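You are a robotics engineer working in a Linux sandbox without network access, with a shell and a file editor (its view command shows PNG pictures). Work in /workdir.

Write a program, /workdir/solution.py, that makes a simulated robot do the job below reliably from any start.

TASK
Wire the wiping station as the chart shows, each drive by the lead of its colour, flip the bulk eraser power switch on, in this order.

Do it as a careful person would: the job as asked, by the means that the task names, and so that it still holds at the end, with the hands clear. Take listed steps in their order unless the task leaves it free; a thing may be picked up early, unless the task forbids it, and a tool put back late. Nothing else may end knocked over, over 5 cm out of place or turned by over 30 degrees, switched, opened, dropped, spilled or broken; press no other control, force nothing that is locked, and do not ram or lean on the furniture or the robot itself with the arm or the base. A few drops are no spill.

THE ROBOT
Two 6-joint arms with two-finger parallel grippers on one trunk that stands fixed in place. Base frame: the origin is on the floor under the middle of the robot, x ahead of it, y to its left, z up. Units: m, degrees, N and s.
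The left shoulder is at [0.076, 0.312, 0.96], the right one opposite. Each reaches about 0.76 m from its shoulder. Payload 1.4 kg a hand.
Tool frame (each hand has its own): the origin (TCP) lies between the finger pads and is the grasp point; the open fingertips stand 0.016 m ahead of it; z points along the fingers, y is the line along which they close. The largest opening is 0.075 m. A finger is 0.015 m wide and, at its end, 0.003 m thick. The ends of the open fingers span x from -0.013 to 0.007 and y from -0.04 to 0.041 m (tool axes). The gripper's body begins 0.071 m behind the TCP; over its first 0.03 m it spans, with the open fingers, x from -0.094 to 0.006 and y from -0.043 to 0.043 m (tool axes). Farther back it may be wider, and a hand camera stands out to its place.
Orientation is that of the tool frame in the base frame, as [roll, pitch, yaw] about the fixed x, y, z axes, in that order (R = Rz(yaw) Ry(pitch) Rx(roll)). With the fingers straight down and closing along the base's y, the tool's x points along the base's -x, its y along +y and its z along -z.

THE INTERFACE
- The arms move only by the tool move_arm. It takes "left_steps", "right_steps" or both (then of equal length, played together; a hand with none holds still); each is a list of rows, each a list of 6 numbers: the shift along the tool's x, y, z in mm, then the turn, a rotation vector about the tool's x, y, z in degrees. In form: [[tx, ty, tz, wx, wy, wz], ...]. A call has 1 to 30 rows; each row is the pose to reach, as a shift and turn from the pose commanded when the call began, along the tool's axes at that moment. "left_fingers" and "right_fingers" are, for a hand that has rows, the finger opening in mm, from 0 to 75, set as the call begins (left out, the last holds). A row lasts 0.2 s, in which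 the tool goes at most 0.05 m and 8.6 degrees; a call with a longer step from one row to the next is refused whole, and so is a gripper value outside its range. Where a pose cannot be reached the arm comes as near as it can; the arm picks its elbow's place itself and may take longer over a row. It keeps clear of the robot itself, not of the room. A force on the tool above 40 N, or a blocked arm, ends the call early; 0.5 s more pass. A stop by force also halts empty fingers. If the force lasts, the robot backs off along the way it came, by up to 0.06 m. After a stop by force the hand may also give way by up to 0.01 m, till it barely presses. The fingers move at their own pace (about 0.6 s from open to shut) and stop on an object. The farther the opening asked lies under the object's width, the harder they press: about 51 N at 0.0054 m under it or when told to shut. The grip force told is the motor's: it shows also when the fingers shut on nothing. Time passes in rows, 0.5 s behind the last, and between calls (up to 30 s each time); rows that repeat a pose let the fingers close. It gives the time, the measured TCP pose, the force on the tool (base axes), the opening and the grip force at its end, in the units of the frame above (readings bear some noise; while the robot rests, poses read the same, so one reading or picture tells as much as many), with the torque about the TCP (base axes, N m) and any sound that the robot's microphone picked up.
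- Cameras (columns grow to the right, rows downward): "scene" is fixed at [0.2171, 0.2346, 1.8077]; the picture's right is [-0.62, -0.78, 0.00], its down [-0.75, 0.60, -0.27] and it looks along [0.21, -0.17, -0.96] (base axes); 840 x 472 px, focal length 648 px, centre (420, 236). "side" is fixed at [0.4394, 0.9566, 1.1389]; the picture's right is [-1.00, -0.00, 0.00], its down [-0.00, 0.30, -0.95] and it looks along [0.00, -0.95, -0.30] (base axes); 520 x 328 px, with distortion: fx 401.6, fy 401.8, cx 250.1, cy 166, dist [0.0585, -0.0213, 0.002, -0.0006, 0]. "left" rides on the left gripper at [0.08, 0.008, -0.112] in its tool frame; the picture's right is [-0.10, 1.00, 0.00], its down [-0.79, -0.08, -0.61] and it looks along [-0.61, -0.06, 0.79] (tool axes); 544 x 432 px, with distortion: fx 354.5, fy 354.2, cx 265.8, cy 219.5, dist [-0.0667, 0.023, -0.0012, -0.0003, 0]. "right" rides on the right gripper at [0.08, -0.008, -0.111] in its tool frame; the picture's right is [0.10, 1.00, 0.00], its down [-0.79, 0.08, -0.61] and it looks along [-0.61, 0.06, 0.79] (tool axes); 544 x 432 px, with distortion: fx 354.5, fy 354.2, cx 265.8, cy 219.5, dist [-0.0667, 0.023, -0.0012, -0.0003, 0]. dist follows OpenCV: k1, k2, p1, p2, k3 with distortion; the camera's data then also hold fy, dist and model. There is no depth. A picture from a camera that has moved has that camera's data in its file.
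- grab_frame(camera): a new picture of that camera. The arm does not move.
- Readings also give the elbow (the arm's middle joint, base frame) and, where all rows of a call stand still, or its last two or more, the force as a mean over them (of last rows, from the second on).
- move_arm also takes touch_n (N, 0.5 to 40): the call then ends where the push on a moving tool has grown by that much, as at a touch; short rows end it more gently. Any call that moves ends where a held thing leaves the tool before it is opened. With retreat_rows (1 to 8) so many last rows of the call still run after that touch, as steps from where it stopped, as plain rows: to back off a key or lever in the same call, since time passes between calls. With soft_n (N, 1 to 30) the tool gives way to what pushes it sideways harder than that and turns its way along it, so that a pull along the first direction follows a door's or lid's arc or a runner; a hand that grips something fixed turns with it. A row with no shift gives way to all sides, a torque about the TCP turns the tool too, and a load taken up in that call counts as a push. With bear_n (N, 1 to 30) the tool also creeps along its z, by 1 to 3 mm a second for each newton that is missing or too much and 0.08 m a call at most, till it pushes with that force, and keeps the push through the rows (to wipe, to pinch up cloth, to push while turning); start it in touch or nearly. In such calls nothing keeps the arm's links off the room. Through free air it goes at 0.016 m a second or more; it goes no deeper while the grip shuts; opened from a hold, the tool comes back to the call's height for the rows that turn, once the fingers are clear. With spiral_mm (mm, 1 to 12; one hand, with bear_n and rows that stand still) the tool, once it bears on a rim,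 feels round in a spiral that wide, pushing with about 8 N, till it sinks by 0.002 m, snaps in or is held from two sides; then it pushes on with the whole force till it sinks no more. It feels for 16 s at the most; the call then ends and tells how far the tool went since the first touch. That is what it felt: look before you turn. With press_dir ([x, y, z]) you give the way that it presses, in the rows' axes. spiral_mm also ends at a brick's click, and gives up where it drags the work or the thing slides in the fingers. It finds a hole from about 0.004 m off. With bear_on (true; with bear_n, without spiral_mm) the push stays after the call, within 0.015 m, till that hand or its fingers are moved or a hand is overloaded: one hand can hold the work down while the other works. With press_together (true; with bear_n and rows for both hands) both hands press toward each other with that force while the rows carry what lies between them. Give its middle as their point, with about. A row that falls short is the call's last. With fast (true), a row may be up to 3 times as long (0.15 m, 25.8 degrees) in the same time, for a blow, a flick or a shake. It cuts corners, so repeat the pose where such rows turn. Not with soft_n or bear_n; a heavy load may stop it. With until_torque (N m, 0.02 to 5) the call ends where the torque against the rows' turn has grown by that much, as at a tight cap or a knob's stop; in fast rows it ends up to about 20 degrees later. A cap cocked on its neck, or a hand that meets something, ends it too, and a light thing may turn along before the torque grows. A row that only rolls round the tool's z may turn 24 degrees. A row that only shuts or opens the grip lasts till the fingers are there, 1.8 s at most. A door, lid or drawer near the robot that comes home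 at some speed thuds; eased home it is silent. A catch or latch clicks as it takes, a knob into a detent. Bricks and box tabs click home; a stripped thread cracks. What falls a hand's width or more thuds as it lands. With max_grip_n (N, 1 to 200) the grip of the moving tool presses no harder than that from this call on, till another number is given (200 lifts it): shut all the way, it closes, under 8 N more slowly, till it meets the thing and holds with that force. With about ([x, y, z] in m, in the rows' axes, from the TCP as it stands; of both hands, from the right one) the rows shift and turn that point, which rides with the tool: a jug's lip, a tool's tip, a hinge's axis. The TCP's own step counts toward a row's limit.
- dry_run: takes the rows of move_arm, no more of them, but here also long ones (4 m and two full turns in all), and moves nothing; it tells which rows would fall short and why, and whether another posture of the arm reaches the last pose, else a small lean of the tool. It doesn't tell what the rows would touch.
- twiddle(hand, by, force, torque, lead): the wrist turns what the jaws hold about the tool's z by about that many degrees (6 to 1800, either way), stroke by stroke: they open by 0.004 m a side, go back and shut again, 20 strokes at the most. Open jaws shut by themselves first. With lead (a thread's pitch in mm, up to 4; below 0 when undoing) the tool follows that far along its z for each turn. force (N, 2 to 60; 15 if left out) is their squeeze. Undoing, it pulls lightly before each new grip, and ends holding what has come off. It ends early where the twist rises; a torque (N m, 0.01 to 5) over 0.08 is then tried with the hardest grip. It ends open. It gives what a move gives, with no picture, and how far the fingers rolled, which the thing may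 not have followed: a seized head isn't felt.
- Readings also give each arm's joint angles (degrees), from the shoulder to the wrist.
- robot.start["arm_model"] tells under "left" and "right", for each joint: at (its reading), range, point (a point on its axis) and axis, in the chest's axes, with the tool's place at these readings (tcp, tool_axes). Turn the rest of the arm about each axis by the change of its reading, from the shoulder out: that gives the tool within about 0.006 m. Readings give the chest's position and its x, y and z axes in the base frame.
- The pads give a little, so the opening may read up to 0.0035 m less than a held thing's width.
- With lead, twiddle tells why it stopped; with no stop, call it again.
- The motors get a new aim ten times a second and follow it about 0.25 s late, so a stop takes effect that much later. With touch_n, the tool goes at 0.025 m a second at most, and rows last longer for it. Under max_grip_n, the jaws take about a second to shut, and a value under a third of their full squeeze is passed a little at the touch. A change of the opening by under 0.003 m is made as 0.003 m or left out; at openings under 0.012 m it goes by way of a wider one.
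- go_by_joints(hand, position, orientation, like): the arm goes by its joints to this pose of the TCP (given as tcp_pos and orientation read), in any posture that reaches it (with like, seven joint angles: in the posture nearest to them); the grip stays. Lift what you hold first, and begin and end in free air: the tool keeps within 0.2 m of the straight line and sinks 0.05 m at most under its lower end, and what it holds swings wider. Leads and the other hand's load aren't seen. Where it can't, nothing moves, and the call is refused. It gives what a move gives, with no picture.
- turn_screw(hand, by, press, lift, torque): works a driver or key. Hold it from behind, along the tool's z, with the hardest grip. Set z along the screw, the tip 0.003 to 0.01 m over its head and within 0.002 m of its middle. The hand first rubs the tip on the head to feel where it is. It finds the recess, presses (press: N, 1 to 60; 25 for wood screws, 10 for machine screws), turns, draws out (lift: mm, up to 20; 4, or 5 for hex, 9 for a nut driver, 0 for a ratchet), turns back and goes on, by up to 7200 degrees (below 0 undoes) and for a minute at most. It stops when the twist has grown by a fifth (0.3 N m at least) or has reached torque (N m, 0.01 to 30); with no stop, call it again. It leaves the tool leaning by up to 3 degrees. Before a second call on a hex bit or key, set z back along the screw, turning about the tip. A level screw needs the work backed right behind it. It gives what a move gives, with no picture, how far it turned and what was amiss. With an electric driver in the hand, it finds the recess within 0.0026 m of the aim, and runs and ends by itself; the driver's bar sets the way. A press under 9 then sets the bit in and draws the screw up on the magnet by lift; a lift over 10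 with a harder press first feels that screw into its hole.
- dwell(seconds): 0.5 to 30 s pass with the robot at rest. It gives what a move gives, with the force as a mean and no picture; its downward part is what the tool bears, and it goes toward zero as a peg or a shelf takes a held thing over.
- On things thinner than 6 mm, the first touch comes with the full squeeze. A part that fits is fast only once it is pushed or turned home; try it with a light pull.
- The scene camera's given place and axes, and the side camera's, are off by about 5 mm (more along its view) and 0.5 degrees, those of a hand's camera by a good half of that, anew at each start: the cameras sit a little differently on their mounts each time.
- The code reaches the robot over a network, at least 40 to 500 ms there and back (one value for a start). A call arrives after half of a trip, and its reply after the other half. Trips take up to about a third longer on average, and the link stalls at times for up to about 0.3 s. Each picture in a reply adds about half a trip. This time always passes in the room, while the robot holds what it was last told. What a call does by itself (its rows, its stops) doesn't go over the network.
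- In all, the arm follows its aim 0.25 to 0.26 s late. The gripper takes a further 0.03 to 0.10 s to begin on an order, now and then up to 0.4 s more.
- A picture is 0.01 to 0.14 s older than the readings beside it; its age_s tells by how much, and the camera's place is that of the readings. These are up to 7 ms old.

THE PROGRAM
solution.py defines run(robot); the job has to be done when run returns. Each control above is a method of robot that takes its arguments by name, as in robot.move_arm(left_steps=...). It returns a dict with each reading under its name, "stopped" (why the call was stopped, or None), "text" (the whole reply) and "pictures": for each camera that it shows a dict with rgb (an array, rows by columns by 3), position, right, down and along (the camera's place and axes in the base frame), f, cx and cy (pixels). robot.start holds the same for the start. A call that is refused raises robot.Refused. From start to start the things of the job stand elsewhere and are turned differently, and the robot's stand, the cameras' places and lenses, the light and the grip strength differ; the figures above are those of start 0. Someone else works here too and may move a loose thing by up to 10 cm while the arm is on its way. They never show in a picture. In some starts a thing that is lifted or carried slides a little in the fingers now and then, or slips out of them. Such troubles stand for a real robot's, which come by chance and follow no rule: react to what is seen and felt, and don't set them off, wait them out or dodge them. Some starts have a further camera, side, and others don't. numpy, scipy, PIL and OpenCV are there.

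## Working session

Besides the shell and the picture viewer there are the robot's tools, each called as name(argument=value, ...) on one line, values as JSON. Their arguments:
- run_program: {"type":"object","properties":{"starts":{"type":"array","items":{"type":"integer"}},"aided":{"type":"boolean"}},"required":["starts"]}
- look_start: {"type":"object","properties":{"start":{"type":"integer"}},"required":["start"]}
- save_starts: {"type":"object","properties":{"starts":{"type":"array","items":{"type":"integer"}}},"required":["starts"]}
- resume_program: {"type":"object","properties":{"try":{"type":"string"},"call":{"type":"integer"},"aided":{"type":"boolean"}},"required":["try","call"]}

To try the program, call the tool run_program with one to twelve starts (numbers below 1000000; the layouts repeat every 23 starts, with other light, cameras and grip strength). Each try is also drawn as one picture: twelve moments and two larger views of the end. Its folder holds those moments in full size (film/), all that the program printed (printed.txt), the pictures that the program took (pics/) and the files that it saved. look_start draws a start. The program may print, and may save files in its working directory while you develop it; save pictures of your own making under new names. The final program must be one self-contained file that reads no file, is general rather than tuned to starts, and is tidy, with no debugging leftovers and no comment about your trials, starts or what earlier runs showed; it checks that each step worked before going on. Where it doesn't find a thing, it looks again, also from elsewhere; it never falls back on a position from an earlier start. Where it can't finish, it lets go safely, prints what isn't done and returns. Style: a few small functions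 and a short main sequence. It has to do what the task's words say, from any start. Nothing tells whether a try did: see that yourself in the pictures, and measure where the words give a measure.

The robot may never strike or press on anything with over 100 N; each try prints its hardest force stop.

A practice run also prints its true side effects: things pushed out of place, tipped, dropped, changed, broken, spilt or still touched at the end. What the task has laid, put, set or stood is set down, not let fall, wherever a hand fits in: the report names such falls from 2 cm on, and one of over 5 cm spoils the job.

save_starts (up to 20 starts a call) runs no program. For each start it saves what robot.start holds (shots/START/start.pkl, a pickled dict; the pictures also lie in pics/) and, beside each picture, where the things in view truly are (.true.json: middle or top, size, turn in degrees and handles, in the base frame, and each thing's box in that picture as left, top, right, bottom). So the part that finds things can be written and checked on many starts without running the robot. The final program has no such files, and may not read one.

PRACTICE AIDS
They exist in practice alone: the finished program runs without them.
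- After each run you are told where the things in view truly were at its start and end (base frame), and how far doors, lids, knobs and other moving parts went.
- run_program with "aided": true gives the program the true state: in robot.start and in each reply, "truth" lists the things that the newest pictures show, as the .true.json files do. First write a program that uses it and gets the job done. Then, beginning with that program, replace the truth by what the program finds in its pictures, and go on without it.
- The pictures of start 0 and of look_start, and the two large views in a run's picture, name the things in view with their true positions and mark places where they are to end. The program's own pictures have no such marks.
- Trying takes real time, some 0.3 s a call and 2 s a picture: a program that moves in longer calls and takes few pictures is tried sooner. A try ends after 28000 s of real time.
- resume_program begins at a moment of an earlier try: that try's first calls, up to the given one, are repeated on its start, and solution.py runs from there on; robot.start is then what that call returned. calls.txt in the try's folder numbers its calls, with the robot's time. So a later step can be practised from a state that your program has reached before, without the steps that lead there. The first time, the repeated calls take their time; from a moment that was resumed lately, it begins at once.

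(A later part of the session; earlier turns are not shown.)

```bash
cd /workdir && cat job.py && cat solution.py devx.py
```

```text
from plug import *
from leads import *
from chart import *

GRIP = np.array([-0.0065, 0, 0.011])
LEAN = 54
HANG = np.array([0.39, 0.03, 0])


def up(T, dz):
    return frame([0, 0, dz]) @ T


def heading_of(T):
    return np.degrees(np.arctan2(-T[0, 1], T[1, 1]))


def grasp(point, heading, back=0.0, rise=0.0, lean=LEAN):
    """The tool's pose for holding an upright plug at this point, or back from there and above."""
    return tool(point + rot(0, 0, heading) @ [-back, 0, rise], heading, lean) @ frame(-GRIP)


HELD = inv(grasp(np.zeros(3), 0))


class Arms(Rig):
    """The rig with its hand cameras, calibrated on the fingers."""

    def __init__(self, robot):
        self.state, self.mount, self.error = robot.start, {}, {}
        for side in SIDES:
            picture = robot.start["pictures"][side]
            self.mount[side] = inv(self.pose(side)) @ placed(picture)
            view = View(picture, self.mount[side])
            view.free[330:] = 0
            seen, _ = fit(view, fingers(self.width(side)), view.hand, [0.003, 0.003, 0.004, 0.3, 0.3, 0.3], (25, 8, 3))
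            self.error[side] = inv(view.hand) @ seen
        super().__init__(robot)

    def look(self, side, tag=""):
        picture = self.robot.snap(side, tag)["pictures"][side]
        return View(picture, self.mount[side], self.error[side], self.width(side))

    def look_past_fingers(self, side, T, tag=""):
        """One view from T, put together from a picture with shut and one with open fingers."""
        self.play({side: self.path(side, [T]) + [joints(side, T)] * 2}, {side: 0})
        shut = self.look(side, tag + "A")
        self.grip(side, 75)
        view = self.look(side, tag + "B")
        both, fill = shut.free * view.free > 0, shut.free > view.free
        view.rgb[fill], view.free[fill] = shut.rgb[fill] * view.rgb[both].mean(0) / shut.rgb[both].mean(0), 1
        return view

    def together(self, poses, speed=0.3, fingers=None):
        """Moves both arms through their poses in the same time."""
        paths = {side: np.array(self.path(side, poses[side], speed)) for side in poses}
        count = max(map(len, paths.values()))
        for side, path in paths.items():
            rows = np.r_[[self.aim[side]], path]
            paths[side] = list(np.array([np.interp(np.linspace(0, len(path), count + 1)[1:], range(len(rows)), q) for q in rows.T]).T)
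        return self.play(paths, fingers)


def home(side):
    return tool([0.3, 0.28 * SIGN[side], 1.04], 0, 30)


def leave_start(arms):
    rise = {side: tool([0.25, arms.pose(side)[1, 3], 1.13], 15 * SIGN[side], 55) for side in SIDES}
    arms.together({side: [rise[side], up(home(side), 0.06)] * int(abs(rise[side][1, 3]) > 0.5) + [home(side)] for side in SIDES}, 0.4)


class Station:
    """The rack and the hub as each arm reads them, and what goes where."""

    def __init__(self):
        self.rack, self.hub, self.face, self.drives, self.ports = {}, {}, {}, None, None

    def survey(self, arms, side):
        for point in ((0.37, 0.04, 0.96), (0.35, 0.08, 0.97), (0.38, 0, 0.95)):
            view = arms.look_past_fingers(side, tool(point, 0, 22), "survey")
            rack, order, quality = find_rack(view)
            hub, digits, face = find_hub(view, rack)
            print("survey", side, rack[:3, 3], turn_of(rack), order, quality, hub[:3, 3], turn_of(hub), digits)
            if quality > 0.7 and digits >= 5:
                self.rack[side], self.hub[side], self.face[side], self.drives = rack, hub, face, order
                break
        for y, yaw in np.array([(0.05, 0), (0.15, -10)]) * SIGN[side]:
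            if not self.ports:
                self.ports = read_chart(arms.look_past_fingers(side, tool([0.43, y, 1.07], yaw, 40), "chart"))
                print("chart", self.ports)
        arms.move(side, home(side))

    def socket(self, side, colour, end):
        if end == "drive":
            return self.rack[side] @ frame(DRIVES[self.drives.index(colour)])
        return self.hub[side] @ frame(PORTS[self.ports.index(colour)])

    def refit(self, side, view, colour, end):
        """Corrects the rack's or the hub's pose from a close view; False if it does not show."""
        if end == "drive":
            poses, seen = self.rack, refit_rack(view, self.rack[side], self.drives)
        else:
            poses, seen = self.hub, refit_hub(view, self.hub[side], self.face[side], PORTS[self.ports.index(colour)])
        if seen is not None:
            poses[side] = seen
        print("   refit", end, refit_rack.dbg if end == "drive" else refit_hub.dbg)
        return seen is not None


def touch_table(arms, side, T):
    """Lowers the fingertips to T and on until they stop, and gives the height there."""
    last = np.inf
    for depth in np.arange(0.002, 0.045, 0.008):
        arms.move(side, up(T, -depth), speed=0.1)
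        sunk, last = last - arms.pose(side)[2, 3], arms.pose(side)[2, 3]
        if sunk < 0.003:
            break
    return min(at(arms.pose(side), [[0.006, 0, 0.016], [-0.007, 0, 0.016]])[:, 2])


def pinch(arms, side, station, colours):
    """Takes a lead by its cable; gives its colour and the way to the nearer plug, or None."""
    s, height, obstacles = SIGN[side], station.hub[side][2, 3] - 0.029, (station.rack[side], station.hub[side])
    view = arms.look_past_fingers(side, tool([0.49, 0.04 + 0.35 * s, 0.93], -90 * s, -8), "over")
    plan = plan_pinch(side, view, [0.52, 0.04 + 0.23 * s, height + 0.003], 0.24, colours, obstacles)
    if not plan:
        return None
    colour, T, way, room = plan
    print("plan", colour, T[:3, 3], way, room, plan_pinch.dbg[:3])
    arms.move(side, up(T @ frame([0, 0, -0.08]), 0.02), T @ frame([0, 0, -0.08]))
    view, near = arms.look(side, "hover"), at(T, FINGERTIP)
    for attempt in range(3):
        plan = plan_pinch(side, view, [*near[:2], height + 0.003], 0.14, [colour], obstacles, near)
        if not plan:
            return None
        colour, T, way, room = plan
        near, now = at(T, FINGERTIP), arms.pose(side)
        off = at(inv(now), near) - FINGERTIP
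        print("plan", colour, T[:3, 3], way, room, plan_pinch.dbg[:3], "height", height, "off", off)
        if attempt and abs(off[1]) < min(0.3 * room, 0.007) and norm(off) < 0.015:
            break
        opening = float(np.clip(2000 * room - 12, 14, 28))
        arms.move(side, up(now, 0.02 * bool(attempt)), up(T, 0.025), fingers=opening, settle=room < 0.02)
        height = touch_table(arms, side, T)
    now = arms.pose(side)
    arms.play({side: [pushing(side, now, FINGERTIP, [0, 0, -3])]}, {side: 0})
    arms.move(side, up(now, 0.05), speed=0.15)
    arms.look(side, "up")
    print("pinched", arms.width(side))
    return (colour, way) if 0.0003 < arms.width(side) < 0.005 else None


def find_hanging(view, colour, guess, far):
    ray = (guess[:3, 3] - view.eye[:3, 3]) * [1, 1, 0]
    turns = [rot(ray / norm(ray) * roll) @ rot(0, 0, yaw) for roll in (-6, 0, 6) for yaw in range(0, 180, 30)]
    return find_plug(view, colour, frame(guess[:3, 3]), far, turns, [0.008] * 3 + [5, 5, 15])


def find_held(view, colour, held):
    turns = [rot(0, pitch, 0) for pitch in (-7, 0, 7)]
    pose, quality = find_plug(view, colour, view.hand @ held, 0.012, turns, [0.005, 0.001, 0.004, 0.5, 4, 0.5])
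    return inv(view.hand) @ pose, quality


def catch(arms, side, colour, point, heading):
    """Takes the plug that hangs near this point."""
    s, plug, far = SIGN[side], frame(point), 0.06
    arms.move(side, grasp(point, heading, 0.09, 0.07, 33), fingers=75)
    for step in range(10):
        seen, quality = find_hanging(arms.look(side, "hang"), colour, plug, far)
        wanted = (heading_of(seen) + 35 * s + 90) % 180 - 90 - 35 * s
        print("  hang", seen[:3, 3], round(wanted), np.round(find_plug.dbg, 2), arms.robot.near(colour, seen))
        if quality < 1.1:
            far = 0.06
            arms.move(side, grasp(plug[:3, 3], heading, 0.11, 0.07 - 0.02 * (step % 3), 33))
            continue
        steady = far < 0.06 and norm(seen[:3, 3] - plug[:3, 3]) < 0.005 and abs(wanted - heading) < 10
        plug, far, turn = seen, 0.02, np.linspace(heading, wanted, 2 + int(abs(wanted - heading) / 20))
        heading = wanted
        if not steady:
            arms.move(side, *[grasp(plug[:3, 3], h, 0.06, 0.06, 40) for h in turn[1:-1]], grasp(plug[:3, 3], heading, 0.04, 0.06, 45))
            continue
        arms.move(side, grasp(plug[:3, 3], heading, 0, 0.002), fingers=50, speed=0.2, settle=True)
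        width = arms.grip(side, 0)
        view = arms.look(side, "held")
        held, quality = find_held(view, colour, HELD)
        print("CAUGHT", width, (inv(HELD) @ held)[:3, 3] * 1000, turn_of(inv(HELD) @ held), np.round(find_plug.dbg, 2), arms.robot.near(colour, view.hand @ held))
        if 0.015 < width < 0.0164:
            return True
        arms.grip(side, 60)
        arms.move(side, grasp(plug[:3, 3], heading, 0.04, 0.06, 45), fingers=75)
    return False


def take_ends(arms, side, colour, way):
    """From a pinched cable to one plug in each hand."""
    other, s = OTHER[side], SIGN[side]
    place = lambda x, y, z, yaw, lean: tool(HANG + [x, y * s, z], yaw * s, lean)
    arms.together({side: [up(arms.aimed(side), 0.03), place(0.03, 0.22, 1.15, -35, 68), place(0, 0, 1.18, -45, 72)],
                   other: [grasp(HANG + [0, 0, 0.8 + way], 55 * s, 0.09, 0.07, 33)]}, 0.25)
    if not catch(arms, other, colour, HANG + [0, 0, 0.8 + way], 55 * s):
        return False
    arms.together({side: [place(-0.02, 0.12, 1.08, -70, 62), place(-0.01, 0.07, 0.99, -80, 50)],
                   other: [place(-0.01, -0.05, 1.0, 70, 58), place(-0.01, -0.02, 1.15, 90, 66)]}, 0.2)
    arms.grip(side, 75)
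    return catch(arms, side, colour, HANG + [0.02, 0, 0.88], -80 * s)


def plug_in(arms, side, station, colour, end):
    """Sets the held plug on its socket, draws it back into the mouth and pushes it home."""
    held, trim, want, force = HELD, np.array([0.003, 0, 0]), np.array([0.002, 0, 0]), 18

    def aim(offset, push=None):
        socket = station.socket(side, colour, end)
        T = socket @ frame(offset - TIP) @ inv(held)
        return T if push is None else pushing(side, T, at(held, TIP), socket[:3, :3] @ push)

    def measure(tag):
        nonlocal held
        view = arms.look(side, end + tag)
        found, (seen, quality) = station.refit(side, view, colour, end), find_held(view, colour, HELD)
        held = seen
        miss = at(inv(station.socket(side, colour, end)) @ view.hand @ held, TIP)
        change = inv(HELD) @ held
        print("  ", end, tag, "miss", (miss * 1000).round(1), "tip in hand", ((at(change, TIP) - TIP) * 1000).round(1), turn_of(change).round(1), np.round(find_plug.dbg, 2), arms.robot.near(colour, view.hand @ held))
        return miss

    arms.move(side, aim([-0.04, 0, 0.08]), aim([-0.035, 0, 0.03]))
    measure("far")
    arms.move(side, aim([0.003, 0, 0.012]))
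    measure("near")
    for attempt in range(8):
        hover = arms.path(side, [aim(want + trim + [0, 0, 0.006])], 0.15)
        arms.play({side: hover + shake(hover[-1]) + [aim(want + trim, [0, 0, -f]) for f in (0, 2, 4, 4)]})
        place = want + trim
        miss = measure("land")
        trim = trim - (miss - want) * [0.7, 0.8, 0]
        if miss[2] > -0.002 and (abs(miss[1]) > 0.0012 or abs(miss[0] - want[0]) > 0.0025):
            continue
        drag = [aim(place, [-f, 0, -4]) for f in (3, 5, 7, 9, 11, 13, 13)]
        place = place - [0.004, 0, 0]
        arms.play({side: drag + [aim(place, [0, 0, -f]) for f in (4, 6, 8, 9, 9, force, force, force, force, force / 2, 0)]})
        snapped = "snap" in arms.heard
        miss = measure("push")
        print("PUSH", end, attempt, arms.heard)
        while not snapped and miss[2] < -0.003 and force < 35:
            force += 6
            arms.play({side: [aim(miss * [1, 1, 0], [0, 0, -f]) for f in (force / 2, force, force, force, force / 2, 0)]})
            snapped = "snap" in arms.heard
            miss = measure("more")
            print("MORE", force, arms.heard)
        if snapped:
            arms.play({side: [joints(side, arms.pose(side))]}, {side: 32})
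            arms.move(side, aim([-0.035, 0, 0.002]), aim([-0.05, 0, 0.07]), speed=0.25)
            return True
        want = np.array([(0.002, 0.005, 0, 0.007)[(attempt + 1) % 4], 0, 0])
    return False


def connect(arms, station, colour):
    """With one plug in each hand: the drive's end first, then the hub's."""
    reach = lambda side, end: slack(side, station.socket(side, colour, end) @ frame([0, 0, 0.03]) @ inv(HELD))
    side = max(SIDES, key=lambda side: min(reach(side, "drive"), reach(OTHER[side], "hub")))
    other, s = OTHER[side], SIGN[side]
    drive = station.socket(side, colour, "drive")[:3, 3]
    ready = {k: grasp(HANG + [0.03, 0.09 * SIGN[k], 1.0], -30 * SIGN[k]) for k in SIDES}
    arms.together({side: [ready[side], grasp(drive + [-0.06, 0, 0.12], 0)],
                   other: [ready[other], grasp(drive + [-0.08, -0.17 * s, 0.12], 30 * s, lean=40)]}, 0.25)
    if not plug_in(arms, side, station, colour, "drive"):
        return False
    arms.move(side, home(side))
    if not plug_in(arms, other, station, colour, "hub"):
        return False
    arms.move(other, home(other))
    return True


def switch_on(arms, station):
    side = "right"
    aim = lambda x, z=0.006: station.hub[side] @ tool(SWITCH + [x, 0, z], 0, 50) @ frame(-FINGERTIP)
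    arms.move(side, aim(-0.05, 0.08), aim(-0.04, 0.02), fingers=0)
    view = arms.look(side, "switch")
    seen = refit_hub(view, station.hub[side], station.face[side], SWITCH + [0, 0.04, 0])
    print("switch", refit_hub.dbg)
    if seen is not None:
        station.hub[side] = seen
    arms.move(side, aim(-0.02), settle=True)
    arms.look(side, "switch")
    for x in (-0.01, 0, 0.008, 0.016, 0.024):
        arms.move(side, aim(x), speed=0.1)
        print("switch", x, at(inv(station.hub[side]) @ arms.pose(side), FINGERTIP) - SWITCH, arms.heard)
        arms.look(side, "switch")
    arms.move(side, aim(-0.04, 0.02))
    arms.look(side, "switch")
    arms.move(side, aim(-0.05, 0.08), home(side))
import sys
sys.path.insert(0,'/workdir')
from job import *
from devx import *
def run(robot):
    import os; n=int(os.getcwd().split('start')[-1])
    tolog(); rb=Rec(robot); arms=Arms(rb); leave_start(arms); st=Station()
    for side in SIDES: st.survey(arms,side)
    if not st.ports: st.ports='yellow blue red orange green white'.split()
    side=SIDES[n%2]
    got=pinch(arms,side,st,COLOURS)
    if got and take_ends(arms,side,*got) and connect(arms,st,got[0]):
        rb.snap('scene','done'); switch_on(arms,st)
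import sys, pickle, time, numpy as np, cv2
np.set_printoptions(precision=4, suppress=True, linewidth=170)
def tolog(): sys.stdout=open('log.txt','w',buffering=1)
class Rec:
    """wraps the robot: records replies, logs calls"""
    def __init__(s,robot,verbose=True):
        s.r=robot; s.start=robot.start; s.Refused=robot.Refused; s.last=robot.start; s.n=0; s.t0=time.time(); s.verbose=verbose; s.tag=''; s.truth=[]
        s.f=open('rec.pkl','wb'); pickle.dump(('start',{},robot.start),s.f)
    def __getattr__(s,name):
        def call(**k):
            r=getattr(s.r,name)(**k); s.n+=1
            pickle.dump((name,k,r),s.f); s.f.flush()
            if 'left_tcp_pos' in r:
                s.last=r
                if s.verbose or r['stopped'] or r.get('heard'):
                    hs=[h for h in ('left','right') if h+'_steps' in k or k.get('hand')==h]
                    print(f"  #{s.n} {name[:4]} t={r['t']} ({time.time()-s.t0:.0f}s)",*[f"{h[0]}:{r[h+'_tcp_pos']} w={r[h+'_grip_width']} F={r[h+'_ft_force']}" for h in hs],r['stopped'] or '',r.get('heard') or '')
            if name=='grab_frame':
                tr=r.get('truth') or []; s.truth=tr['things'] if isinstance(tr,dict) else tr
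                pickle.dump(dict(r,last={a:b for a,b in s.last.items() if a!='pictures'},tag=s.tag),open(f"p{s.n:03d}{s.tag}.pkl",'wb'))
            return r
        return call
    def snap(s,cam,tag=''):
        s.tag='_'+cam[0]+tag; r=s.grab_frame(camera=cam); s.tag=''; return r
    def plugs(s,col): return [t for t in s.truth if t['name']==col+' drive plug']
    def near(s,col,T):
        P=s.plugs(col)
        if not P: return ''
        t=min(P,key=lambda t:np.linalg.norm(t['centre']-T[:3,3])); return f"TRUE {t['centre']} y{(t['yaw']-90+90)%180-90:.0f} t{t['tilt']}"
```

```bash
cd /workdir && cat vis.py station.py
```

```text
from core import *
from itertools import product
from scipy.optimize import linear_sum_assignment
from scipy.ndimage import gaussian_filter1d


def block(low, high, bevel=0):
    """Corners of a bevelled box, from sizes in mm."""
    middle, half = np.add(low, high) / 2, np.subtract(high, low) / 2
    return np.array([middle + signs * (half - bevel * (1 - axis))
                     for signs in product((-1, 1), repeat=3) for axis in np.eye(3)]) / 1000


FINGER = np.array([[[6, 0, 15.5], [6, 2.8, 15.5], [-7, 0, 15.5]], [[6, 0, -10.5], [6, 7.2, -10.5], [-25, 0, -10.5]],
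                   [[6, 0, -60.5], [6, 27.8, -60.5], [-60, 0, -60.5]]]) / 1000


def fingers(width):
    return [((FINGER[k:k + 2].reshape(-1, 3) + [0, width / 2, 0]) * [1, s, 1], "black") for s in (1, -1) for k in (0, 1)]


def placed(picture):
    axes = Rotation.from_matrix(np.transpose([picture[k] for k in ("right", "down", "along")]))
    return frame(picture["position"], axes.as_matrix())


class View:
    """A picture of a hand camera, with the hand's pose as it was read."""

    def __init__(self, picture, mount, error=np.eye(4), width=None):
        self.hand = placed(picture) @ inv(mount)
        self.eye = self.hand @ inv(error) @ mount
        self.rgb = np.float32(picture["rgb"])
        self.lens = picture
        self.free = np.ones(self.rgb.shape[:2], np.float32)
        half = max(43, 28 + 500 * (width or 0))
        palm = block([-94, -half, -80], [6, half, -66])
        for corners in [palm] + ([] if width is None else [part for part, _ in fingers(width)]):
            cv2.fillConvexPoly(self.free, cv2.convexHull(np.int32(self.pixels(at(self.hand, corners)))), 0)
        self.free = cv2.erode(self.free, np.ones((5, 5)))

    def pixels(self, points):
        p = at(inv(self.eye), points)
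        x, y = (p[..., k] / np.maximum(p[..., 2], 0.005) for k in (0, 1))
        k1, k2, p1, p2, k3 = self.lens["dist"]
        r = np.minimum(x * x + y * y, 2)
        bulge = 1 + r * (k1 + r * (k2 + r * k3)) + 2 * (p1 * y + p2 * x)
        return np.stack([self.lens["f"] * (x * bulge + p2 * r) + self.lens["cx"],
                         self.lens["fy"] * (y * bulge + p1 * r) + self.lens["cy"]], -1)


def sample(image, pixels):
    flat = np.float32(pixels).reshape(len(pixels), -1, 2)
    return cv2.remap(image, flat, None, cv2.INTER_LINEAR).reshape(pixels.shape[:-1] + image.shape[2:])


HUES = {"red": (357, 11), "orange": (24, 11), "yellow": (50, 12), "green": (130, 35), "blue": (223, 12)}


def ramp(x, low, high):
    return np.clip((x - low) / (high - low), 0, 1)


def likeness(rgb, colour):
    """How much each pixel looks like paint of this colour, from 0 to 1."""
    hue, saturation, value = cv2.split(cv2.cvtColor(rgb, cv2.COLOR_RGB2HSV))
    if colour in HUES:
        middle, width = HUES[colour]
        return ramp(abs((hue - middle + 180) % 360 - 180), 1.3 * width, 0.7 * width) * ramp(saturation * value / (value + 20), 0.2, 0.35)
    plain = ramp(saturation * value / (value + 20), 0.3, 0.15)
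    return plain * {"white": ramp(value, 60, 130), "black": ramp(value, 150, 90), "metal": 1}[colour]


def outline(view, parts, pose):
    """Short visible pieces of the outline of convex parts: their ends, outward normals, lengths and colours."""
    colours = sorted({colour for _, colour in parts})
    paint, pieces = np.zeros_like(view.free), []
    for corners, colour in sorted(parts, key=lambda part: -norm(at(pose, part[0].mean(0)) - view.eye[:3, 3])):
        uv = view.pixels(at(pose, corners))
        ring = cv2.convexHull(np.float32(uv), returnPoints=False).ravel()
        cv2.fillConvexPoly(paint, np.int32(uv[ring] * 8), colours.index(colour) + 1, shift=3)
        for a, b in zip(ring, np.roll(ring, -1)):
            length = norm(uv[b] - uv[a])
            count = int(min(np.ceil(length / 14), 20) * (length > 3))
            stops = np.linspace(corners[a], corners[b], count + 1)
            normal = (uv[b] - uv[a])[::-1] * [1, -1] / max(length, 1)
            pieces += [(stops[i:i + 2], normal, length / count, colours.index(colour) + 1) for i in range(count)]
    ends, normals, lengths, labels = map(np.array, zip(*pieces))
    middles = view.pixels(at(pose, ends.mean(1)))
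    inner, outer = (sample(paint, np.round(middles + px * normals)) for px in (-2, 2))
    seen = (inner == labels) & (outer != labels) & (sample(view.free, middles) > 0.9)
    return ends[seen], normals[seen], np.minimum(lengths[seen] / 14, 1), np.array(colours)[labels[seen] - 1]


def evidence(view, pose, ends, normals, colours, step):
    """For each piece, how much the picture looks like its edge at 81 shifts along the normal."""
    along = view.pixels(at(pose, ends[:, :1] + np.linspace(0.1, 0.9, 5)[:, None] * (ends[:, 1:] - ends[:, :1])))
    pad = max(int(4 / step), 20)
    across = np.arange(-40 - pad, 41 + pad)[:, None] * step * normals[:, None]
    rgb = sample(view.rgb, along[:, :, None] + across[:, None]).mean(1)
    blur = lambda a, px: gaussian_filter1d(a, max(px / step, 0.5), axis=1)
    edge = norm(np.gradient(blur(rgb, 0.6), axis=1), axis=2) / step
    edge = edge / (np.sqrt(blur(edge ** 2, 3)) + 3)
    inside = np.zeros_like(edge)
    for colour in set(colours):
        inside[colours == colour] = likeness(rgb[colours == colour], colour)
    inside = blur(inside, 1)
    before, after = (np.roll(inside, k * int(2.5 / step + 0.5), 1) for k in (1, -1))
    region = -gaussian_filter1d(inside, 8, axis=1, order=1) * 20
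    table = edge * (0.25 + 0.25 * before + 0.25 * np.maximum(before - after, 0)) + region * min(2 * step, 1)
    return (table * sample(view.free, along[:, 2, None] + across))[:, pad:-pad]


def moved(pose, change):
    return pose @ frame(change[:3], rot(change[3:]))


def fit(view, parts, pose, spread, reaches=(12, 5, 3)):
    """The pose near the given one at which the parts' outline fits the picture best, and how well it does."""
    dice, change, spread = np.random.default_rng(0), np.zeros(6), np.array(spread, float)
    for reach in reaches:
        now = moved(pose, change * spread)
        ends, normals, weights, colours = outline(view, parts, now)
        if len(ends) < 6:
            return pose, 0
        step = reach / 40
        table = evidence(view, now, ends, normals, colours, step) * weights[:, None]
        place = lambda T: (view.pixels(at(T, ends.mean(1))) * normals).sum(1)
        slopes = np.array([place(moved(pose, (change + 0.01 * e) * spread)) - place(now) for e in np.eye(6)]) / 0.01
        mean, cov = np.zeros(6), inv(np.eye(6) + slopes @ slopes.T / len(ends) / (reach / 3) ** 2)
        for soften in np.r_[np.linspace(4, 0.5, 8), [0.5] * 6]:
            soft = np.pad(gaussian_filter1d(table, soften, axis=1), ((0, 0), (1, 1)))
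            tries = dice.multivariate_normal(mean, cov, 500)
            shifts = np.clip(tries @ slopes / step + 41.5, 0, 82).astype(int)
            scores = soft[np.arange(len(ends)), shifts].sum(1)
            best = tries[np.argsort(((change + tries) ** 2).sum(1) / 4 - scores)[:40]]
            mean, cov = best.mean(0), 0.25 * cov + np.cov(best.T)
        change += mean
    return moved(pose, change * spread), scores.max() / weights.sum()
from vis import *

COLOURS = list(HUES) + ["white"]
ROW = (2.5 - np.arange(6))[:, None] * [0, 1, 0]
DRIVES, PORTS = 0.044 * ROW, 0.038 * ROW
DRIVE = block([-26, -11, -70], [51.6, 11, 0], 2.6)
DIGITS = PORTS + np.transpose([[-29, -28.4, -28.2, -28.3, -27.9, -28.3], [0.1, 0.2, -0.2, -0.5, 0.2, 0.4], [0] * 6]) / 1000
SWITCH = np.array([-0.003, -0.133, 0.009])


def rack_parts(order):
    return [(DRIVE + place, colour) for place, colour in zip(DRIVES, order)]


def scan(view, image, points, middle, far, step):
    """What the image shows at the points of a thing, for each place around middle where it may stand."""
    grid = np.stack(np.meshgrid(*[np.arange(-r, r, step) for r in far], [0]), -1).reshape(-1, 3)
    turns = [rot(0, 0, yaw) for yaw in range(-18, 19, 3)]
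    shown = np.concatenate([sample(image, view.pixels(at(middle, grid[:, None] + points.reshape(-1, 3) @ R.T))) for R in turns])
    pose = lambda k: middle @ frame(grid[k % len(grid)], turns[k // len(grid)])
    return shown.reshape((-1,) + points.shape[:-1] + image.shape[2:]), pose


def find_rack(view):
    """The rack's pose and its drives' colours from left to right."""
    maps = np.dstack([cv2.blur(likeness(view.rgb, colour), (5, 5)) * view.free for colour in COLOURS])
    spots = np.array([[-26, 0, -60], [-26, 0, -30], [-23, -6, 0], [-23, 6, 0], [45, -6, 0], [45, 6, 0]]) / 1000
    shown, pose = scan(view, maps, DRIVES[:, None] + spots, frame([0.58, 0.04, TABLE + 0.105]), (0.08, 0.12), 0.007)
    shown = shown.mean(2)
    best = (shown.max(1) @ [1, 1, 1, 1, 1, 0.3]).argmax()
    order = [COLOURS[k] for k in linear_sum_assignment(-shown[best])[1]]
    pose, quality = fit(view, rack_parts(order), pose(best), [0.015] * 3 + [3] * 3, (20, 10, 5, 3))
    return pose, order, quality


def sheet(low, high, step=0.001):
    """A grid of points in the plane z = 0."""
    return np.moveaxis(np.mgrid[low[0]:high[0]:step, low[1]:high[1]:step, :1][..., 0], 0, -1)


FACE = sheet((-0.042, -0.15), (-0.014, 0.112))


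def white_print(view):
    light = view.rgb.min(2)
    return ramp(light / (cv2.morphologyEx(light, cv2.MORPH_OPEN, np.ones((25, 25))) + 20), 1.25, 1.9) * view.free


def fit_digits(view, pose, spread):
    """The pose near the given one at which the hub's digits fit the picture, and how many of them do."""
    light, change, spread = view.rgb.min(2), np.zeros(6), np.array(spread, float)
    patch = sheet((-0.012, -0.012), (0.0121, 0.0121), 0.0005).reshape(-1, 3)
    for tolerance in (10, 5, 2, 1, 1):
        now = moved(pose, change * spread)
        pixels = view.pixels(at(now, DIGITS[:, None] + patch))
        shown = sample(light, pixels)
        ground, white = np.percentile(shown, (40, 95), axis=1)[..., None]
        ink = ramp((shown - ground) / (white - ground + 1), 0.3, 0.7)
        place = lambda T, points=DIGITS: view.pixels(at(T, points)).ravel()
        misses = place(now, DIGITS + ink @ patch / (ink.sum(1)[:, None] + 1e-6)) - place(now)
        seen = (abs(ink.mean(1) - 0.19) < 0.06) & (white > 1.3 * ground)[:, 0] & (sample(view.free, pixels).mean(1) > 0.95)
        weights = seen / (1 + (norm(misses.reshape(6, 2), axis=1) / tolerance) ** 2)
        slopes = np.array([place(moved(pose, (change + 0.01 * e) * spread)) - place(now) for e in np.eye(6)]) / 0.01
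        weighted = slopes * np.repeat(weights, 2)
        change += np.linalg.solve(weighted @ slopes.T + 0.25 * np.eye(6), weighted @ misses - 0.25 * change)
    fit_digits.dbg = ink.mean(1), misses
    return moved(pose, change * spread), (weights > 0.3).sum()


def find_hub(view, rack):
    """The hub's pose in front of the rack, how many digits were seen, and a picture of its print."""
    ink = white_print(view)
    maps = np.dstack([cv2.GaussianBlur(a, (0, 0), 4) for a in (ink, likeness(view.rgb, "red"))])
    spots = np.r_[DIGITS, DIGITS + [0, 0.019, 0], [SWITCH]]
    shown, pose = scan(view, maps, spots, rack @ frame([-0.105, 0, -0.077]), (0.04, 0.07), 0.004)
    best = (shown[:, :6, 0].sum(1) - shown[:, 6:12, 0].sum(1) + shown[:, 12, 1]).argmax()
    hub, digits = fit_digits(view, pose(best), [0.01, 0.01, 0.003, 0.3, 0.3, 3])
    return hub, digits, sample(ink, view.pixels(at(hub, FACE)))


def refit_hub(view, hub, face, port):
    """The hub's pose from a close view of one port, or None."""
    near = abs(FACE[0, :, 1] - port[1]) < 0.06
    corner, ink, found = FACE[0, near][0], white_print(view), []
    around = sheet(corner - [0.025, 0.04, 0], FACE[-1, near][-1] + [0.025, 0.04, 0])
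    for dz in at(inv(hub), view.eye[:3, 3])[2] * (1 - np.exp(np.arange(-0.4, 0.4, 0.025))):
        shown = sample(ink, view.pixels(at(hub, around + [0, 0, dz])))
        _, score, _, (y, x) = cv2.minMaxLoc(cv2.matchTemplate(shown, face[:, near], cv2.TM_CCOEFF_NORMED))
        found.append((score, *(around[x, y] - corner + [0, 0, dz])))
    score, *shift = max(found)
    hub, digits = fit_digits(view, hub @ frame(shift), [0.005, 0.005, 0.005, 1.5, 0.5, 1.5])
    refit_hub.dbg = score, digits
    return hub if digits >= 2 and score > 0.55 else None


def refit_rack(view, rack, order):
    """The rack's pose from a close view, or None."""
    rack, quality = fit(view, rack_parts(order), rack, [0.008] * 3 + [2] * 3, (40, 20, 8, 3))
    refit_rack.dbg = quality
    return rack if quality > 0.6 else None
```

```bash
cd /workdir && cat leads.py plug.py chart.py dv.py tmp/show.py
```

```text
from station import *

MAT = np.array([76, 126, 156])
PAINTS = {"red": (200, 50, 52), "orange": (235, 130, 55), "yellow": (230, 205, 65), "green": (62, 140, 78),
          "blue": (60, 100, 190), "white": (225, 228, 228)}
FINGERTIP = np.array([0, 0, 0.016])
HAND = np.array([[x, s * y, z] for x, y, z in ((-94, 43, -71), (-60, 50, -60), (-25, 25, -10), (6, 20, 15), (100, 30, -110))
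                 for s in (-1, 0, 1)]) / 1000


def disc(size):
    return cv2.getStructuringElement(cv2.MORPH_ELLIPSE, (size, size))


def opened(mask, size):
    return cv2.morphologyEx(np.uint8(mask), cv2.MORPH_OPEN, disc(size), borderValue=0)


def table_map(view, middle, far):
    """Points of the table in steps of 1 mm, and the number of the lead colour at each (0: mat, -1: anything else)."""
    points = sheet((-far, -far), (far, far)) + middle
    pixels = view.pixels(points)
    rgb = sample(view.rgb, pixels) * (sample(view.free, pixels) > 0.99)[..., None]
    rgb *= MAT / np.median(np.r_[rgb[rgb[..., 2] > 1.25 * rgb[..., 0] + 5], [MAT]], 0)
    known = [(s * MAT, 0) for s in np.linspace(0.45, 1.25, 9)] + [(np.full(3, grey), -1) for grey in range(0, 160, 25)]
    known += [(s * (a * np.array(PAINTS[colour]) + (1 - a) * MAT), k + 1) for k, colour in enumerate(COLOURS)
              for a in (1.15, 1, 0.8, 0.6) for s in (0.7, 0.85, 1, 1.15)]
    weigh = np.float32([[0.2, 0.2, 0.2], [0.7, -0.7, 0], [0.4, 0.4, -0.8]]).T
    shades = np.float32([shade for shade, _ in known]) @ weigh
    labels = np.array([label for _, label in known])[(rgb @ weigh @ shades.T - (shades ** 2).sum(1) / 2).argmax(2)]
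    bare, mat = np.argwhere(opened(labels == 0, 15)), np.zeros(labels.shape, np.uint8)
    if len(bare):
        cv2.fillConvexPoly(mat, cv2.convexHull(np.int32(bare[:, ::-1])), 1)
    table_map.dbg = rgb
    return points, np.where(mat > cv2.dilate(opened(labels != 0, 35), disc(9)), labels, -1)


def cable_spots(points, labels, colour):
    """Places on the cable a little behind a plug: point, heading to the plug, way from it and room around."""
    mask = opened(labels == COLOURS.index(colour) + 1, 2)
    wide, (count, plugs) = cv2.dilate(mask, disc(5)), cv2.connectedComponents(opened(mask, 11))
    for number in range(1, count):
        reached, line = cv2.dilate(np.uint8(plugs == number), disc(17)), []
        for _ in range(55):
            grown = cv2.dilate(reached, disc(5)) & wide | reached
            front, reached = np.argwhere(grown > reached), grown
            if not len(front) or len(line) > 2 and front.std(0).max() > 6:
                break
            line.append(front.mean(0))
        room = cv2.distanceTransform(np.uint8(~opened(labels != 0, 2).astype(bool) | (reached > 0)), cv2.DIST_L2, 5)
        for k in range(8, min(len(line) - 6, 38), 3):
            pixel, (dx, dy) = tuple(np.int32(line[k].round())), line[k - 5] - line[k + 5]
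            yield points[pixel], np.degrees(np.arctan2(dy, dx)), 0.02 + 0.002 * k, room[pixel] / 1000


def breaks(labels, colour):
    """Into how many more pieces than one a lead is cut by what lies on it."""
    sizes = cv2.connectedComponentsWithStats(opened(labels == COLOURS.index(colour) + 1, 2))[2][1:]
    return (sizes[:, 2:4].max(1) > 20).sum() - 1


def clearance(T, station):
    """How far the hand stays from the rack, the hub and the chart behind them."""
    hand = at(T, HAND)
    gaps = [max(0.63, T[0, 3] + 0.05) + 0.3 * (hand[:, 2] - TABLE) - hand[:, 0]]
    for pose, low, high in zip(station, ([-37, -134, -105], [-50, -149, -30]), ([52, 134, 0], [26, 116, 25])):
        inside = at(inv(pose), hand) * 1000
        gaps.append(norm(inside - inside.clip(low, high), axis=1) / 1000)
    return np.min(gaps)


def plan_pinch(side, view, middle, far, colours, station, near=None):
    """The best way to pinch one of these leads: its colour, the tool's pose, the way to the plug and the room."""
    points, labels = table_map(view, middle, far)
    plans = []
    for colour in colours:
        covered = 3 * breaks(labels, colour) if near is None else 0
        for point, heading, way, room in cable_spots(points, labels, colour):
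            cost = covered + 20 * abs(way - 0.05) + 500 * max(0.018 - room, 0) + (0 if near is None else 15 * norm(point - near))
            plans += [(cost + (off / 35) ** 2 + lean / 60, colour, point, heading + off, lean, way, room)
                      for off in range(-50, 51, 10) for lean in range(0, 41, 10)]
    for cost, colour, point, heading, lean, way, room in sorted(plans, key=lambda plan: plan[0]):
        T = tool(point - [0, 0, 0.003], heading, lean) @ frame([-0.004 if lean else 0, 0, -0.016])
        if all(slack(side, S) > 8 for S in (T, T @ frame([0, 0, -0.08]), frame([0, 0, -0.02]) @ T)) and clearance(T, station) > 0.012:
            plan_pinch.dbg = cost, heading, lean, labels, points
            return colour, T, way, room
from station import *


def cone(low, low_radius, high, high_radius):
    return np.array([rot(0, 0, a) @ [r, 0, z] for z, r in ((low, low_radius), (high, high_radius)) for a in range(0, 360, 30)]) / 1000


BODY, METAL = block([-4.9, -8.5, -12.6], [4.9, 8.5, 11.9], 1.6), block([-2.7, -6, -21.5], [2.7, 6, -10.6], 0.5)
RELIEF, CABLE = cone(11.9, 3.76, 21.5, 2.6), cone(21.5, 1.9, 38, 1.9)
TIP = np.array([0, 0, -0.0215])


def plug_parts(colour):
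    return [(BODY, colour), (METAL, "metal"), (RELIEF, colour), (CABLE, colour)]


def strokes(image, noise):
    """Edges as vectors at twice their angle, so that either contrast counts alike, and their strength."""
    gx, gy = (cv2.Sobel(np.atleast_3d(image), cv2.CV_32F, *d).reshape(image.shape[:2] + (-1,)) / 8 for d in ((1, 0), (0, 1)))
    xx, xy, yy = (gx * gx).sum(2), (gx * gy).sum(2), (gy * gy).sum(2)
    strength = np.sqrt(xx + yy) + 1e-6
    scale = 1 / strength / (np.sqrt(cv2.GaussianBlur(xx + yy, (0, 0), 2.5)) + noise)
    return np.dstack([(xx - yy) * scale, 2 * xy * scale, (xx + yy) * scale])


def plug_stencil(view, pose):
    """Weights for strokes and colour round a plug at this pose, and the pixel of their corner."""
    rings = [view.pixels(at(pose, part)) for part in (METAL, BODY, RELIEF, CABLE)]
    corner = np.concatenate(rings).min(0).astype(int) - 8
    shape = np.zeros((np.concatenate(rings).max(0).astype(int) + 8 - corner)[::-1], np.uint8)
    for ring, shade in zip(rings, (100, 200, 200, 200)):
        cv2.fillConvexPoly(shape, cv2.convexHull(np.int32((ring - corner) * 8)), shade, cv2.LINE_AA, 3)
    edges, paint = strokes(np.float32(shape), 3), np.float32(shape > 150)
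    core, halo = cv2.erode(paint, np.ones((7, 7))), cv2.dilate(paint, np.ones((13, 13))) * (shape == 0)
    share = lambda a: a / (a.sum() + 1e-6)
    return np.dstack([edges[..., :2] / edges[..., 2].sum(), -0.3 * share(core), share(paint) - share(halo)]), corner


def find_plug(view, colour, guess, far, turns, spread):
    """The pose of a plug within about far of the guess, turned about as one of the turns, and how well it fits."""
    paint = likeness(view.rgb, colour) * (0.15 if colour == "white" else 0.6)
    maps = cv2.GaussianBlur(np.dstack([strokes(view.rgb, 3), paint]) * view.free[..., None], (0, 0), 0.8)
    maps = cv2.copyMakeBorder(maps, *[600] * 4, cv2.BORDER_CONSTANT)
    ray, found = guess[:3, 3] - view.eye[:3, 3], []
    depth = ray @ view.eye[:3, 2]
    px, sizes = int(min(far / depth * view.lens["f"], 200)), int(far / depth / 0.08)
    for scale, turn in product(1.08 ** np.arange(-sizes, sizes + 1), turns):
        pose = frame(view.eye[:3, 3] + scale * ray, guess[:3, :3] @ turn)
        stencil, (u, v) = plug_stencil(view, pose)
        window = maps[600 + v - px:600 + v + px + len(stencil), 600 + u - px:600 + u + px + stencil.shape[1]]
        _, score, _, place = cv2.minMaxLoc(cv2.matchTemplate(window, np.float32(stencil), cv2.TM_CCORR))
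        found.append((score, frame(view.eye[:3, :2] @ np.subtract(place, px) * scale * depth / view.lens["f"]) @ pose))
    found.sort(key=lambda f: -f[0])
    fits = [fit(view, plug_parts(colour), pose, spread, (6, 3, 2)) + (score,) for score, pose in found[:3]]
    pose, quality, score = max(fits, key=lambda f: f[1] + f[2])
    find_plug.dbg = quality, score
    return pose, quality + score
from station import *


def chart_icons(view):
    """For each colour but white, the middle and the size of its largest patch on white paper."""
    board = sheet((-0.45, -0.4), (0, 0.55), 0.0015)[..., [2, 1, 0]] * [1, 1, -1] + [0.8, 0, 0.68]
    pixels = view.pixels(board)
    rgb, free = sample(view.rgb, pixels), sample(view.free, pixels)
    paper, icons = likeness(rgb, "white") * free, {}
    for colour in HUES:
        count, numbers, sizes, middles = cv2.connectedComponentsWithStats(np.uint8(likeness(rgb, colour) * free > 0.5))
        for number in sorted(range(1, count), key=lambda k: sizes[k, 4])[-6:]:
            grown = [cv2.dilate(np.uint8(numbers == number), np.ones((k, k))) for k in (5, 9)]
            if sizes[number, 4] > 200 and sizes[number, 2] > 1.3 * sizes[number, 3] and paper[grown[1] > grown[0]].mean() > 0.7:
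                icons[colour] = middles[number]
    chart_icons.dbg = rgb, icons
    return icons, rgb.max(2)


def read_chart(view):
    """The colours of ports 1 to 6, or None. White has a gap in the column, or the end that is not under the title."""
    icons, light = chart_icons(view)
    if len(icons) < 5:
        return None
    order = sorted(icons, key=lambda colour: icons[colour][1])
    steps = np.diff([icons[colour] for colour in order], axis=0)
    step = np.median(steps, 0)
    wide = steps[:, 1] > 1.5 * step[1]
    if wide.sum() > 1 or norm(steps / (1 + wide[:, None]) - step, axis=1).max() > 0.4 * step[1]:
        return None
    above = cv2.getRectSubPix(light, (int(2 * step[1]), int(0.8 * step[1])), tuple(icons[order[0]] - 1.1 * step))
    printed = (above < 0.6 * np.percentile(above, 90)).mean() > 0.06
    read_chart.dbg = (above < 0.6 * np.percentile(above, 90)).mean()
    order.insert(wide.argmax() + 1 if wide.any() else 5 * printed, "white")
    return order
import pickle,sys,glob,json,time
sys.path.insert(0,'/workdir/tmp')
from vis import *
from mont import mont
np.set_printoptions(precision=4,suppress=True,linewidth=170)
MOUNT={'left':frame([.08,.008,-.1115],rot(-28.4137,-31.3697,91.7637)),'right':frame([.08,-.008,-.1115],rot(-30.543,-27.7075,81.0959))}
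def startview(n,side):
    s=pickle.load(open(f'/workdir/shots/{n}/start.pkl','rb')); return View(s['pictures'][side],MOUNT[side])
def load(f):
    r=pickle.load(open(f,'rb')); side,p=list(r['pictures'].items())[0]; return side,p,r
class Draw:
    def __init__(s,v,k=2,gamma=1): s.v=v; s.k=k; s.im=cv2.resize(((np.clip(v.rgb,0,255)[::-1,::-1,::-1]/255)**gamma*255).astype('u1'),None,fx=k,fy=k,interpolation=cv2.INTER_CUBIC)
    def uv(s,u): return (np.array(s.v.rgb.shape[1::-1])-.5-np.asarray(u))*s.k-.5
    def dots(s,U,c=(255,0,255),r=1):
        for u in s.uv(U).reshape(-1,2): cv2.circle(s.im,tuple(int(a) for a in np.clip(u*16,-1e6,1e6)),int(r*16),c,-1,cv2.LINE_AA,4)
        return s
    def line(s,U,c=(255,0,255),closed=False): cv2.polylines(s.im,[np.int32(s.uv(U)*16)],closed,c,1,cv2.LINE_AA,4); return s
    def crop(s,u,w,h):
        c=s.uv(u); s.im=cv2.getRectSubPix(s.im,(w,h),(float(int(c[0]))+.5,float(int(c[1]))+.5)); return s
    def text(s,t,y=14):
        cv2.putText(s.im,t,(3,y),0,.45,(0,0,0),3); cv2.putText(s.im,t,(3,y),0,.45,(0,255,255),1); return s
def drawfit(d,parts,pose,c=(255,0,255)):
    ends,n,w,col=outline(d.v,parts,pose)
    for e in ends: d.dots(d.v.pixels(at(pose,e.mean(0))),c,1.2)
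    return d
def bundle(views,poses,partsf,P,Psig,spread,reaches=(8,6,4,3,3,2,2),groups=None,verbose=False):
    """joint fit of shape params P (parts=partsf(P,i)) and per-group pose changes"""
    P0=np.array(P,float); P=P0.copy(); Psig=np.array(Psig,float); spread=np.array(spread,float); groups=groups or list(range(len(views))); G=max(groups)+1
    X=np.zeros((G,6)); k=len(P)
    for reach in reaches:
        H=np.diag(np.r_[1/Psig**2,np.tile(1/spread**2,G)]); g=H@np.r_[P0-P,-X.ravel()]; rs=[]
        for i,v in enumerate(views):
            x=X[groups[i]]; T=moved(poses[i],x); parts=partsf(P,i); ends,n,w,col=outline(v,parts,T)
            if len(ends)<3: continue
            tab=evidence(v,T,ends,n,col,reach/40); s=np.arange(-40,41)*reach/40
            j=(tab*np.exp(-.5*(s/reach*1.5)**2)).argmax(1); d=s[j]; w=w*tab[np.arange(len(j)),j]**2*(abs(j-40)<38)/(1+(d/(reach/3))**2)*2
            V=np.concatenate([p[0] for p in parts]); m=ends.mean(1)
            # barycentric of mids on vertex pairs
            W=np.zeros((len(m),len(V))); o=0; best=np.full(len(m),9.)
            for c,_ in parts:
                for a in range(len(c)):
                    e=c-c[a]; L=(e**2).sum(1)+1e-15; t=((m-c[a])@e.T/L).clip(0,1); dist=norm(c[a]+t[...,None]*e-m[:,None],axis=2); b=dist.argmin(1); db=dist.min(1)
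                    for q in np.where(db<best)[0]: best[q]=db[q]; W[q]=0; W[q,o+a]+=1-t[q,b[q]]; W[q,o+b[q]]+=t[q,b[q]]
                o+=len(c)
            f=lambda P,x:(v.pixels(at(moved(poses[i],x),W@np.concatenate([p[0] for p in partsf(P,i)])))*n).sum(1)
            f0=f(P,x); J=np.zeros((len(m),k+6*G))
            for a in range(k): J[:,a]=(f(P+np.eye(k)[a]*1e-5,x)-f0)/1e-5
            for a in range(6): J[:,k+6*groups[i]+a]=(f(P,x+np.eye(6)[a]*1e-5)-f0)/1e-5
            H+=J.T@(J*w[:,None]); g+=J.T@(w*d); rs+=list(d)
        dx=np.linalg.solve(H,g); P+=dx[:k]; X+=dx[k:].reshape(G,6)
        if verbose: print(reach,len(rs),np.median(np.abs(rs)).round(2),(P*1000).round(2))
    return P,X,[moved(T,X[g]) for T,g in zip(poses,groups)]
def calib(pic,side,w=.075):
    v=View(pic,MOUNT[side]); v.free[330:]=0
    T,q=fit(v,fingers(w),v.hand,[.003,.003,.004,.3,.3,.3],(25,8,3)); return inv(v.hand)@T,q
_cal={}
def runview(f):
    import os; side,p,r=load(f); d=os.path.dirname(f)
    if (d,side) not in _cal:
        s=pickle.load(open(d+'/rec.pkl','rb'))[2]; _cal[d,side]=calib(s['pictures'][side],side)[0]
    v=View(p,MOUNT[side],_cal[d,side],r['last'][side+'_grip_width']); v.r=r; v.side=side; v.name=f.replace('runs/','').replace('.pkl','').replace('start',''); return v
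import sys,pickle,cv2,glob,numpy as np
sys.path.insert(0,'/workdir/tmp')
from mont import mont
def img(f,flip=True):
    r=pickle.load(open(f,'rb')); k,p=list(r['pictures'].items())[0]; im=p['rgb'][...,::-1]
    if flip and k in('left','right'): im=im[::-1,::-1]
    im=im.copy()
    if k=='scene': im=cv2.resize(im,(544,306),interpolation=cv2.INTER_AREA)
    cv2.putText(im,f.replace('runs/','').replace('.pkl',''),(3,14),0,.5,(0,0,0),3); cv2.putText(im,f.replace('runs/','').replace('.pkl',''),(3,14),0,.5,(0,255,255),1)
    return im
if __name__=='__main__':
    mont([img(f) for f in sys.argv[3:]],int(sys.argv[1]),'/workdir/tmp/a.png',float(sys.argv[2]))
```

```bash
cd /workdir && for s in 3 4; do echo == $s; grep -v '^  #' runs/019_start$s/log.txt; done; ls runs/019_start4
```

```text
== 3
survey left [0.566  0.0634 0.8343] [ 1.0893  2.2406 -7.7772] ['red', 'yellow', 'green', 'blue', 'white', 'orange'] 1.1938401331795432 [0.468  0.0739 0.7624] [ 1.2657  2.1867 -2.0127] 6
chart None
chart None
survey right [0.5645 0.0695 0.8442] [ 1.5481  0.6837 -4.9   ] ['red', 'yellow', 'green', 'blue', 'white', 'orange'] 1.0986080501958653 [0.4679 0.0757 0.7699] [1.6151 0.6132 0.8533] 6
chart ['yellow', 'blue', 'red', 'orange', 'green', 'white']
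plan orange [ 0.457  -0.19    0.7569] 0.048 0.04813489 (np.float64(0.040000000000000036), np.float64(101.97368547518873), 0)
plan orange [ 0.459  -0.186   0.7569] 0.048 0.047165893 (np.float64(0.12077747210701767), np.float64(101.97368547518873), 0) height 0.7409006802873096 off [-0.0075 -0.0106  0.0838]
plan orange [ 0.459  -0.186   0.7548] 0.048 0.04833179 (np.float64(0.05336867542121371), np.float64(101.97368547518873), 0) height 0.7387919253153905 off [ 0.0002  0.0078 -0.0002]
plan orange [ 0.459  -0.186   0.7547] 0.048 0.04833179 (np.float64(0.08331783741888088), np.float64(101.30993247402021), 0) height 0.7386797811433159 off [ 0.0003  0.0076 -0.0001]
pinched 0.0022
  hang [ 0.3977 -0.0084  0.8401] -87 [1.06 1.32] 
  hang [0.4032 0.0252 0.8486] -61 [1.03 0.84] 
  hang [0.4001 0.0316 0.8477] -59 [1.06 1.03] 
  hang [0.3996 0.0328 0.8476] -59 [1.03 1.06] 
CAUGHT 0.0158 [ 4.4604 -0.0525 -0.0817] [ 0.9772 -7.5133  0.063 ] [1.26 0.81] 
  hang [0.3596 0.0539 0.9382] -7 [0.64 0.5 ] 
  hang [0.367  0.0352 0.9119] 100 [0.32 0.3 ] 
  hang [0.3423 0.0232 0.8839] 40 [0.83 0.66] 
  hang [0.3683 0.0147 0.8783] -27 [0.54 0.39] 
  hang [0.3503 0.0035 0.887 ] 55 [0.67 0.71] 
  hang [0.3533 0.0007 0.8883] 52 [1.01 0.45] 
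CAUGHT 0.0 [-0.5765 -1.8806  4.9931] [-0.0286  0.2322 -0.016 ] [0.49 0.1 ] 
  hang [ 0.3575 -0.0004  0.888 ] 74 [1.01 0.41] 
  hang [0.3573 0.0001 0.8881] 33 [1.06 0.44] 
  hang [0.3528 0.0003 0.8892] 60 [0.88 0.54] 
  hang [0.3581 0.0023 0.8876] 51 [1.02 0.44] 
== 4
survey left [0.5874 0.0431 0.8385] [1.2946 0.891  3.7504] ['red', 'yellow', 'green', 'blue', 'white', 'orange'] 1.1688996546037012 [0.479  0.0565 0.7648] [ 1.2524  0.9952 -5.2688] 6
chart None
chart None
survey right [0.5867 0.0553 0.842 ] [-0.0058  0.7138  8.4017] ['red', 'yellow', 'green', 'blue', 'white', 'orange'] 1.180983043601406 [0.4778 0.0583 0.7678] [-0.0268  0.7179 -0.5661] 6
chart None
chart ['yellow', 'blue', 'red', 'orange', 'green', 'white']
plan red [0.564  0.326  0.7518] 0.048 0.046590697 (np.float64(0.040000000000000036), np.float64(-94.28915332881903), 0)
plan red [0.57   0.324  0.7518] 0.048 0.0491969 (np.float64(0.14500000000000013), np.float64(-95.71059313749964), 0) height 0.735842036276364 off [-0.005   0.0163  0.0822]
plan red [0.57   0.326  0.7549] 0.048 0.048787598 (np.float64(0.1359949777942966), np.float64(-95.71059313749964), 0) height 0.7389211574707939 off [-0.0012 -0.0071 -0.0001]
plan red [0.57   0.326  0.7562] 0.048 0.048393797 (np.float64(0.10444115662372966), np.float64(-95.71059313749964), 0) height 0.7402172345790425 off [-0.0016 -0.0041  0.    ]
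pinched 0.0021
  hang [0.4306 0.0328 0.8608] 64 [0.8  0.89] TRUE [0.431, 0.018, 0.861] y60 t12
  hang [0.4585 0.0366 0.8564] 29 [ 0.38 -0.  ] TRUE [0.381, 0.023, 0.855] y44 t4
  hang [0.3906 0.0295 0.855 ] 55 [1.09 1.16] TRUE [0.39, 0.023, 0.856] y49 t4
  hang [0.3985 0.0306 0.8602] 54 [1.15 1.11] TRUE [0.394, 0.023, 0.856] y51 t4
  hang [0.3978 0.0272 0.8597] 54 [1.16 1.17] TRUE [0.395, 0.023, 0.857] y52 t4
CAUGHT 0.0161 [ 0.0887 -0.0468  3.1731] [ 0.1994 -5.4213 -0.0021] [1.29 0.8 ] TRUE [0.394, 0.024, 0.858] y52 t2
  hang [0.3829 0.0142 0.8646] -65 [0.77 0.64] TRUE [0.382, 0.058, 0.889] y-30 t21
  hang [0.3823 0.0015 0.841 ] -59 [0.15 0.06] TRUE [0.338, 0.008, 0.887] y-15 t8
  hang [0.3447 0.0451 0.882 ] -22 [1.16 0.96] TRUE [0.345, 0.044, 0.885] y-21 t15
  hang [0.3539 0.0574 0.8831] -25 [1.08 0.45] TRUE [0.351, 0.057, 0.886] y-23 t18
  hang [0.3538 0.0588 0.8831] -42 [1.15 0.46] TRUE [0.351, 0.057, 0.886] y-23 t18
  hang [0.3509 0.06   0.8848] -60 [1.05 0.56] TRUE [0.351, 0.057, 0.886] y-23 t18
  hang [0.3531 0.0576 0.883 ] -26 [1.1  0.64] TRUE [0.351, 0.057, 0.886] y-23 t18
  hang [0.3506 0.0595 0.8835] -44 [1.07 0.53] TRUE [0.351, 0.057, 0.886] y-23 t18
  hang [0.3527 0.0568 0.8826] -24 [1.12 0.54] TRUE [0.351, 0.057, 0.886] y-23 t18
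  hang [0.3543 0.0576 0.8824] -27 [1.14 0.44] TRUE [0.351, 0.057, 0.886] y-23 t18
CAUGHT 0.0 [12.2153 10.8147  3.4133] [0.1082 0.6481 0.0084] [0.42 0.21] TRUE [0.381, 0.054, 0.887] y-28 t21
calls.txt
film
film.png
log.txt
p005_lsurveyA.pkl
p007_lsurveyB.pkl
p009_lchartA.pkl
p011_lchartB.pkl
p013_lchartA.pkl
p015_lchartB.pkl
p018_rsurveyA.pkl
p020_rsurveyB.pkl
p022_rchartA.pkl
p024_rchartB.pkl
p026_rchartA.pkl
p028_rchartB.pkl
p031_loverA.pkl
p033_loverB.pkl
p035_lhover.pkl
p045_lup.pkl
p048_rhang.pkl
p050_rhang.pkl
p052_rhang.pkl
p054_rhang.pkl
p056_rhang.pkl
p059_rheld.pkl
p063_lhang.pkl
p065_lhang.pkl
p067_lhang.pkl
p069_lhang.pkl
p071_lhang.pkl
p073_lhang.pkl
p075_lhang.pkl
p077_lhang.pkl
p079_lhang.pkl
p081_lhang.pkl
p084_lheld.pkl
pics
printed.txt
rec.pkl
solution.py
```

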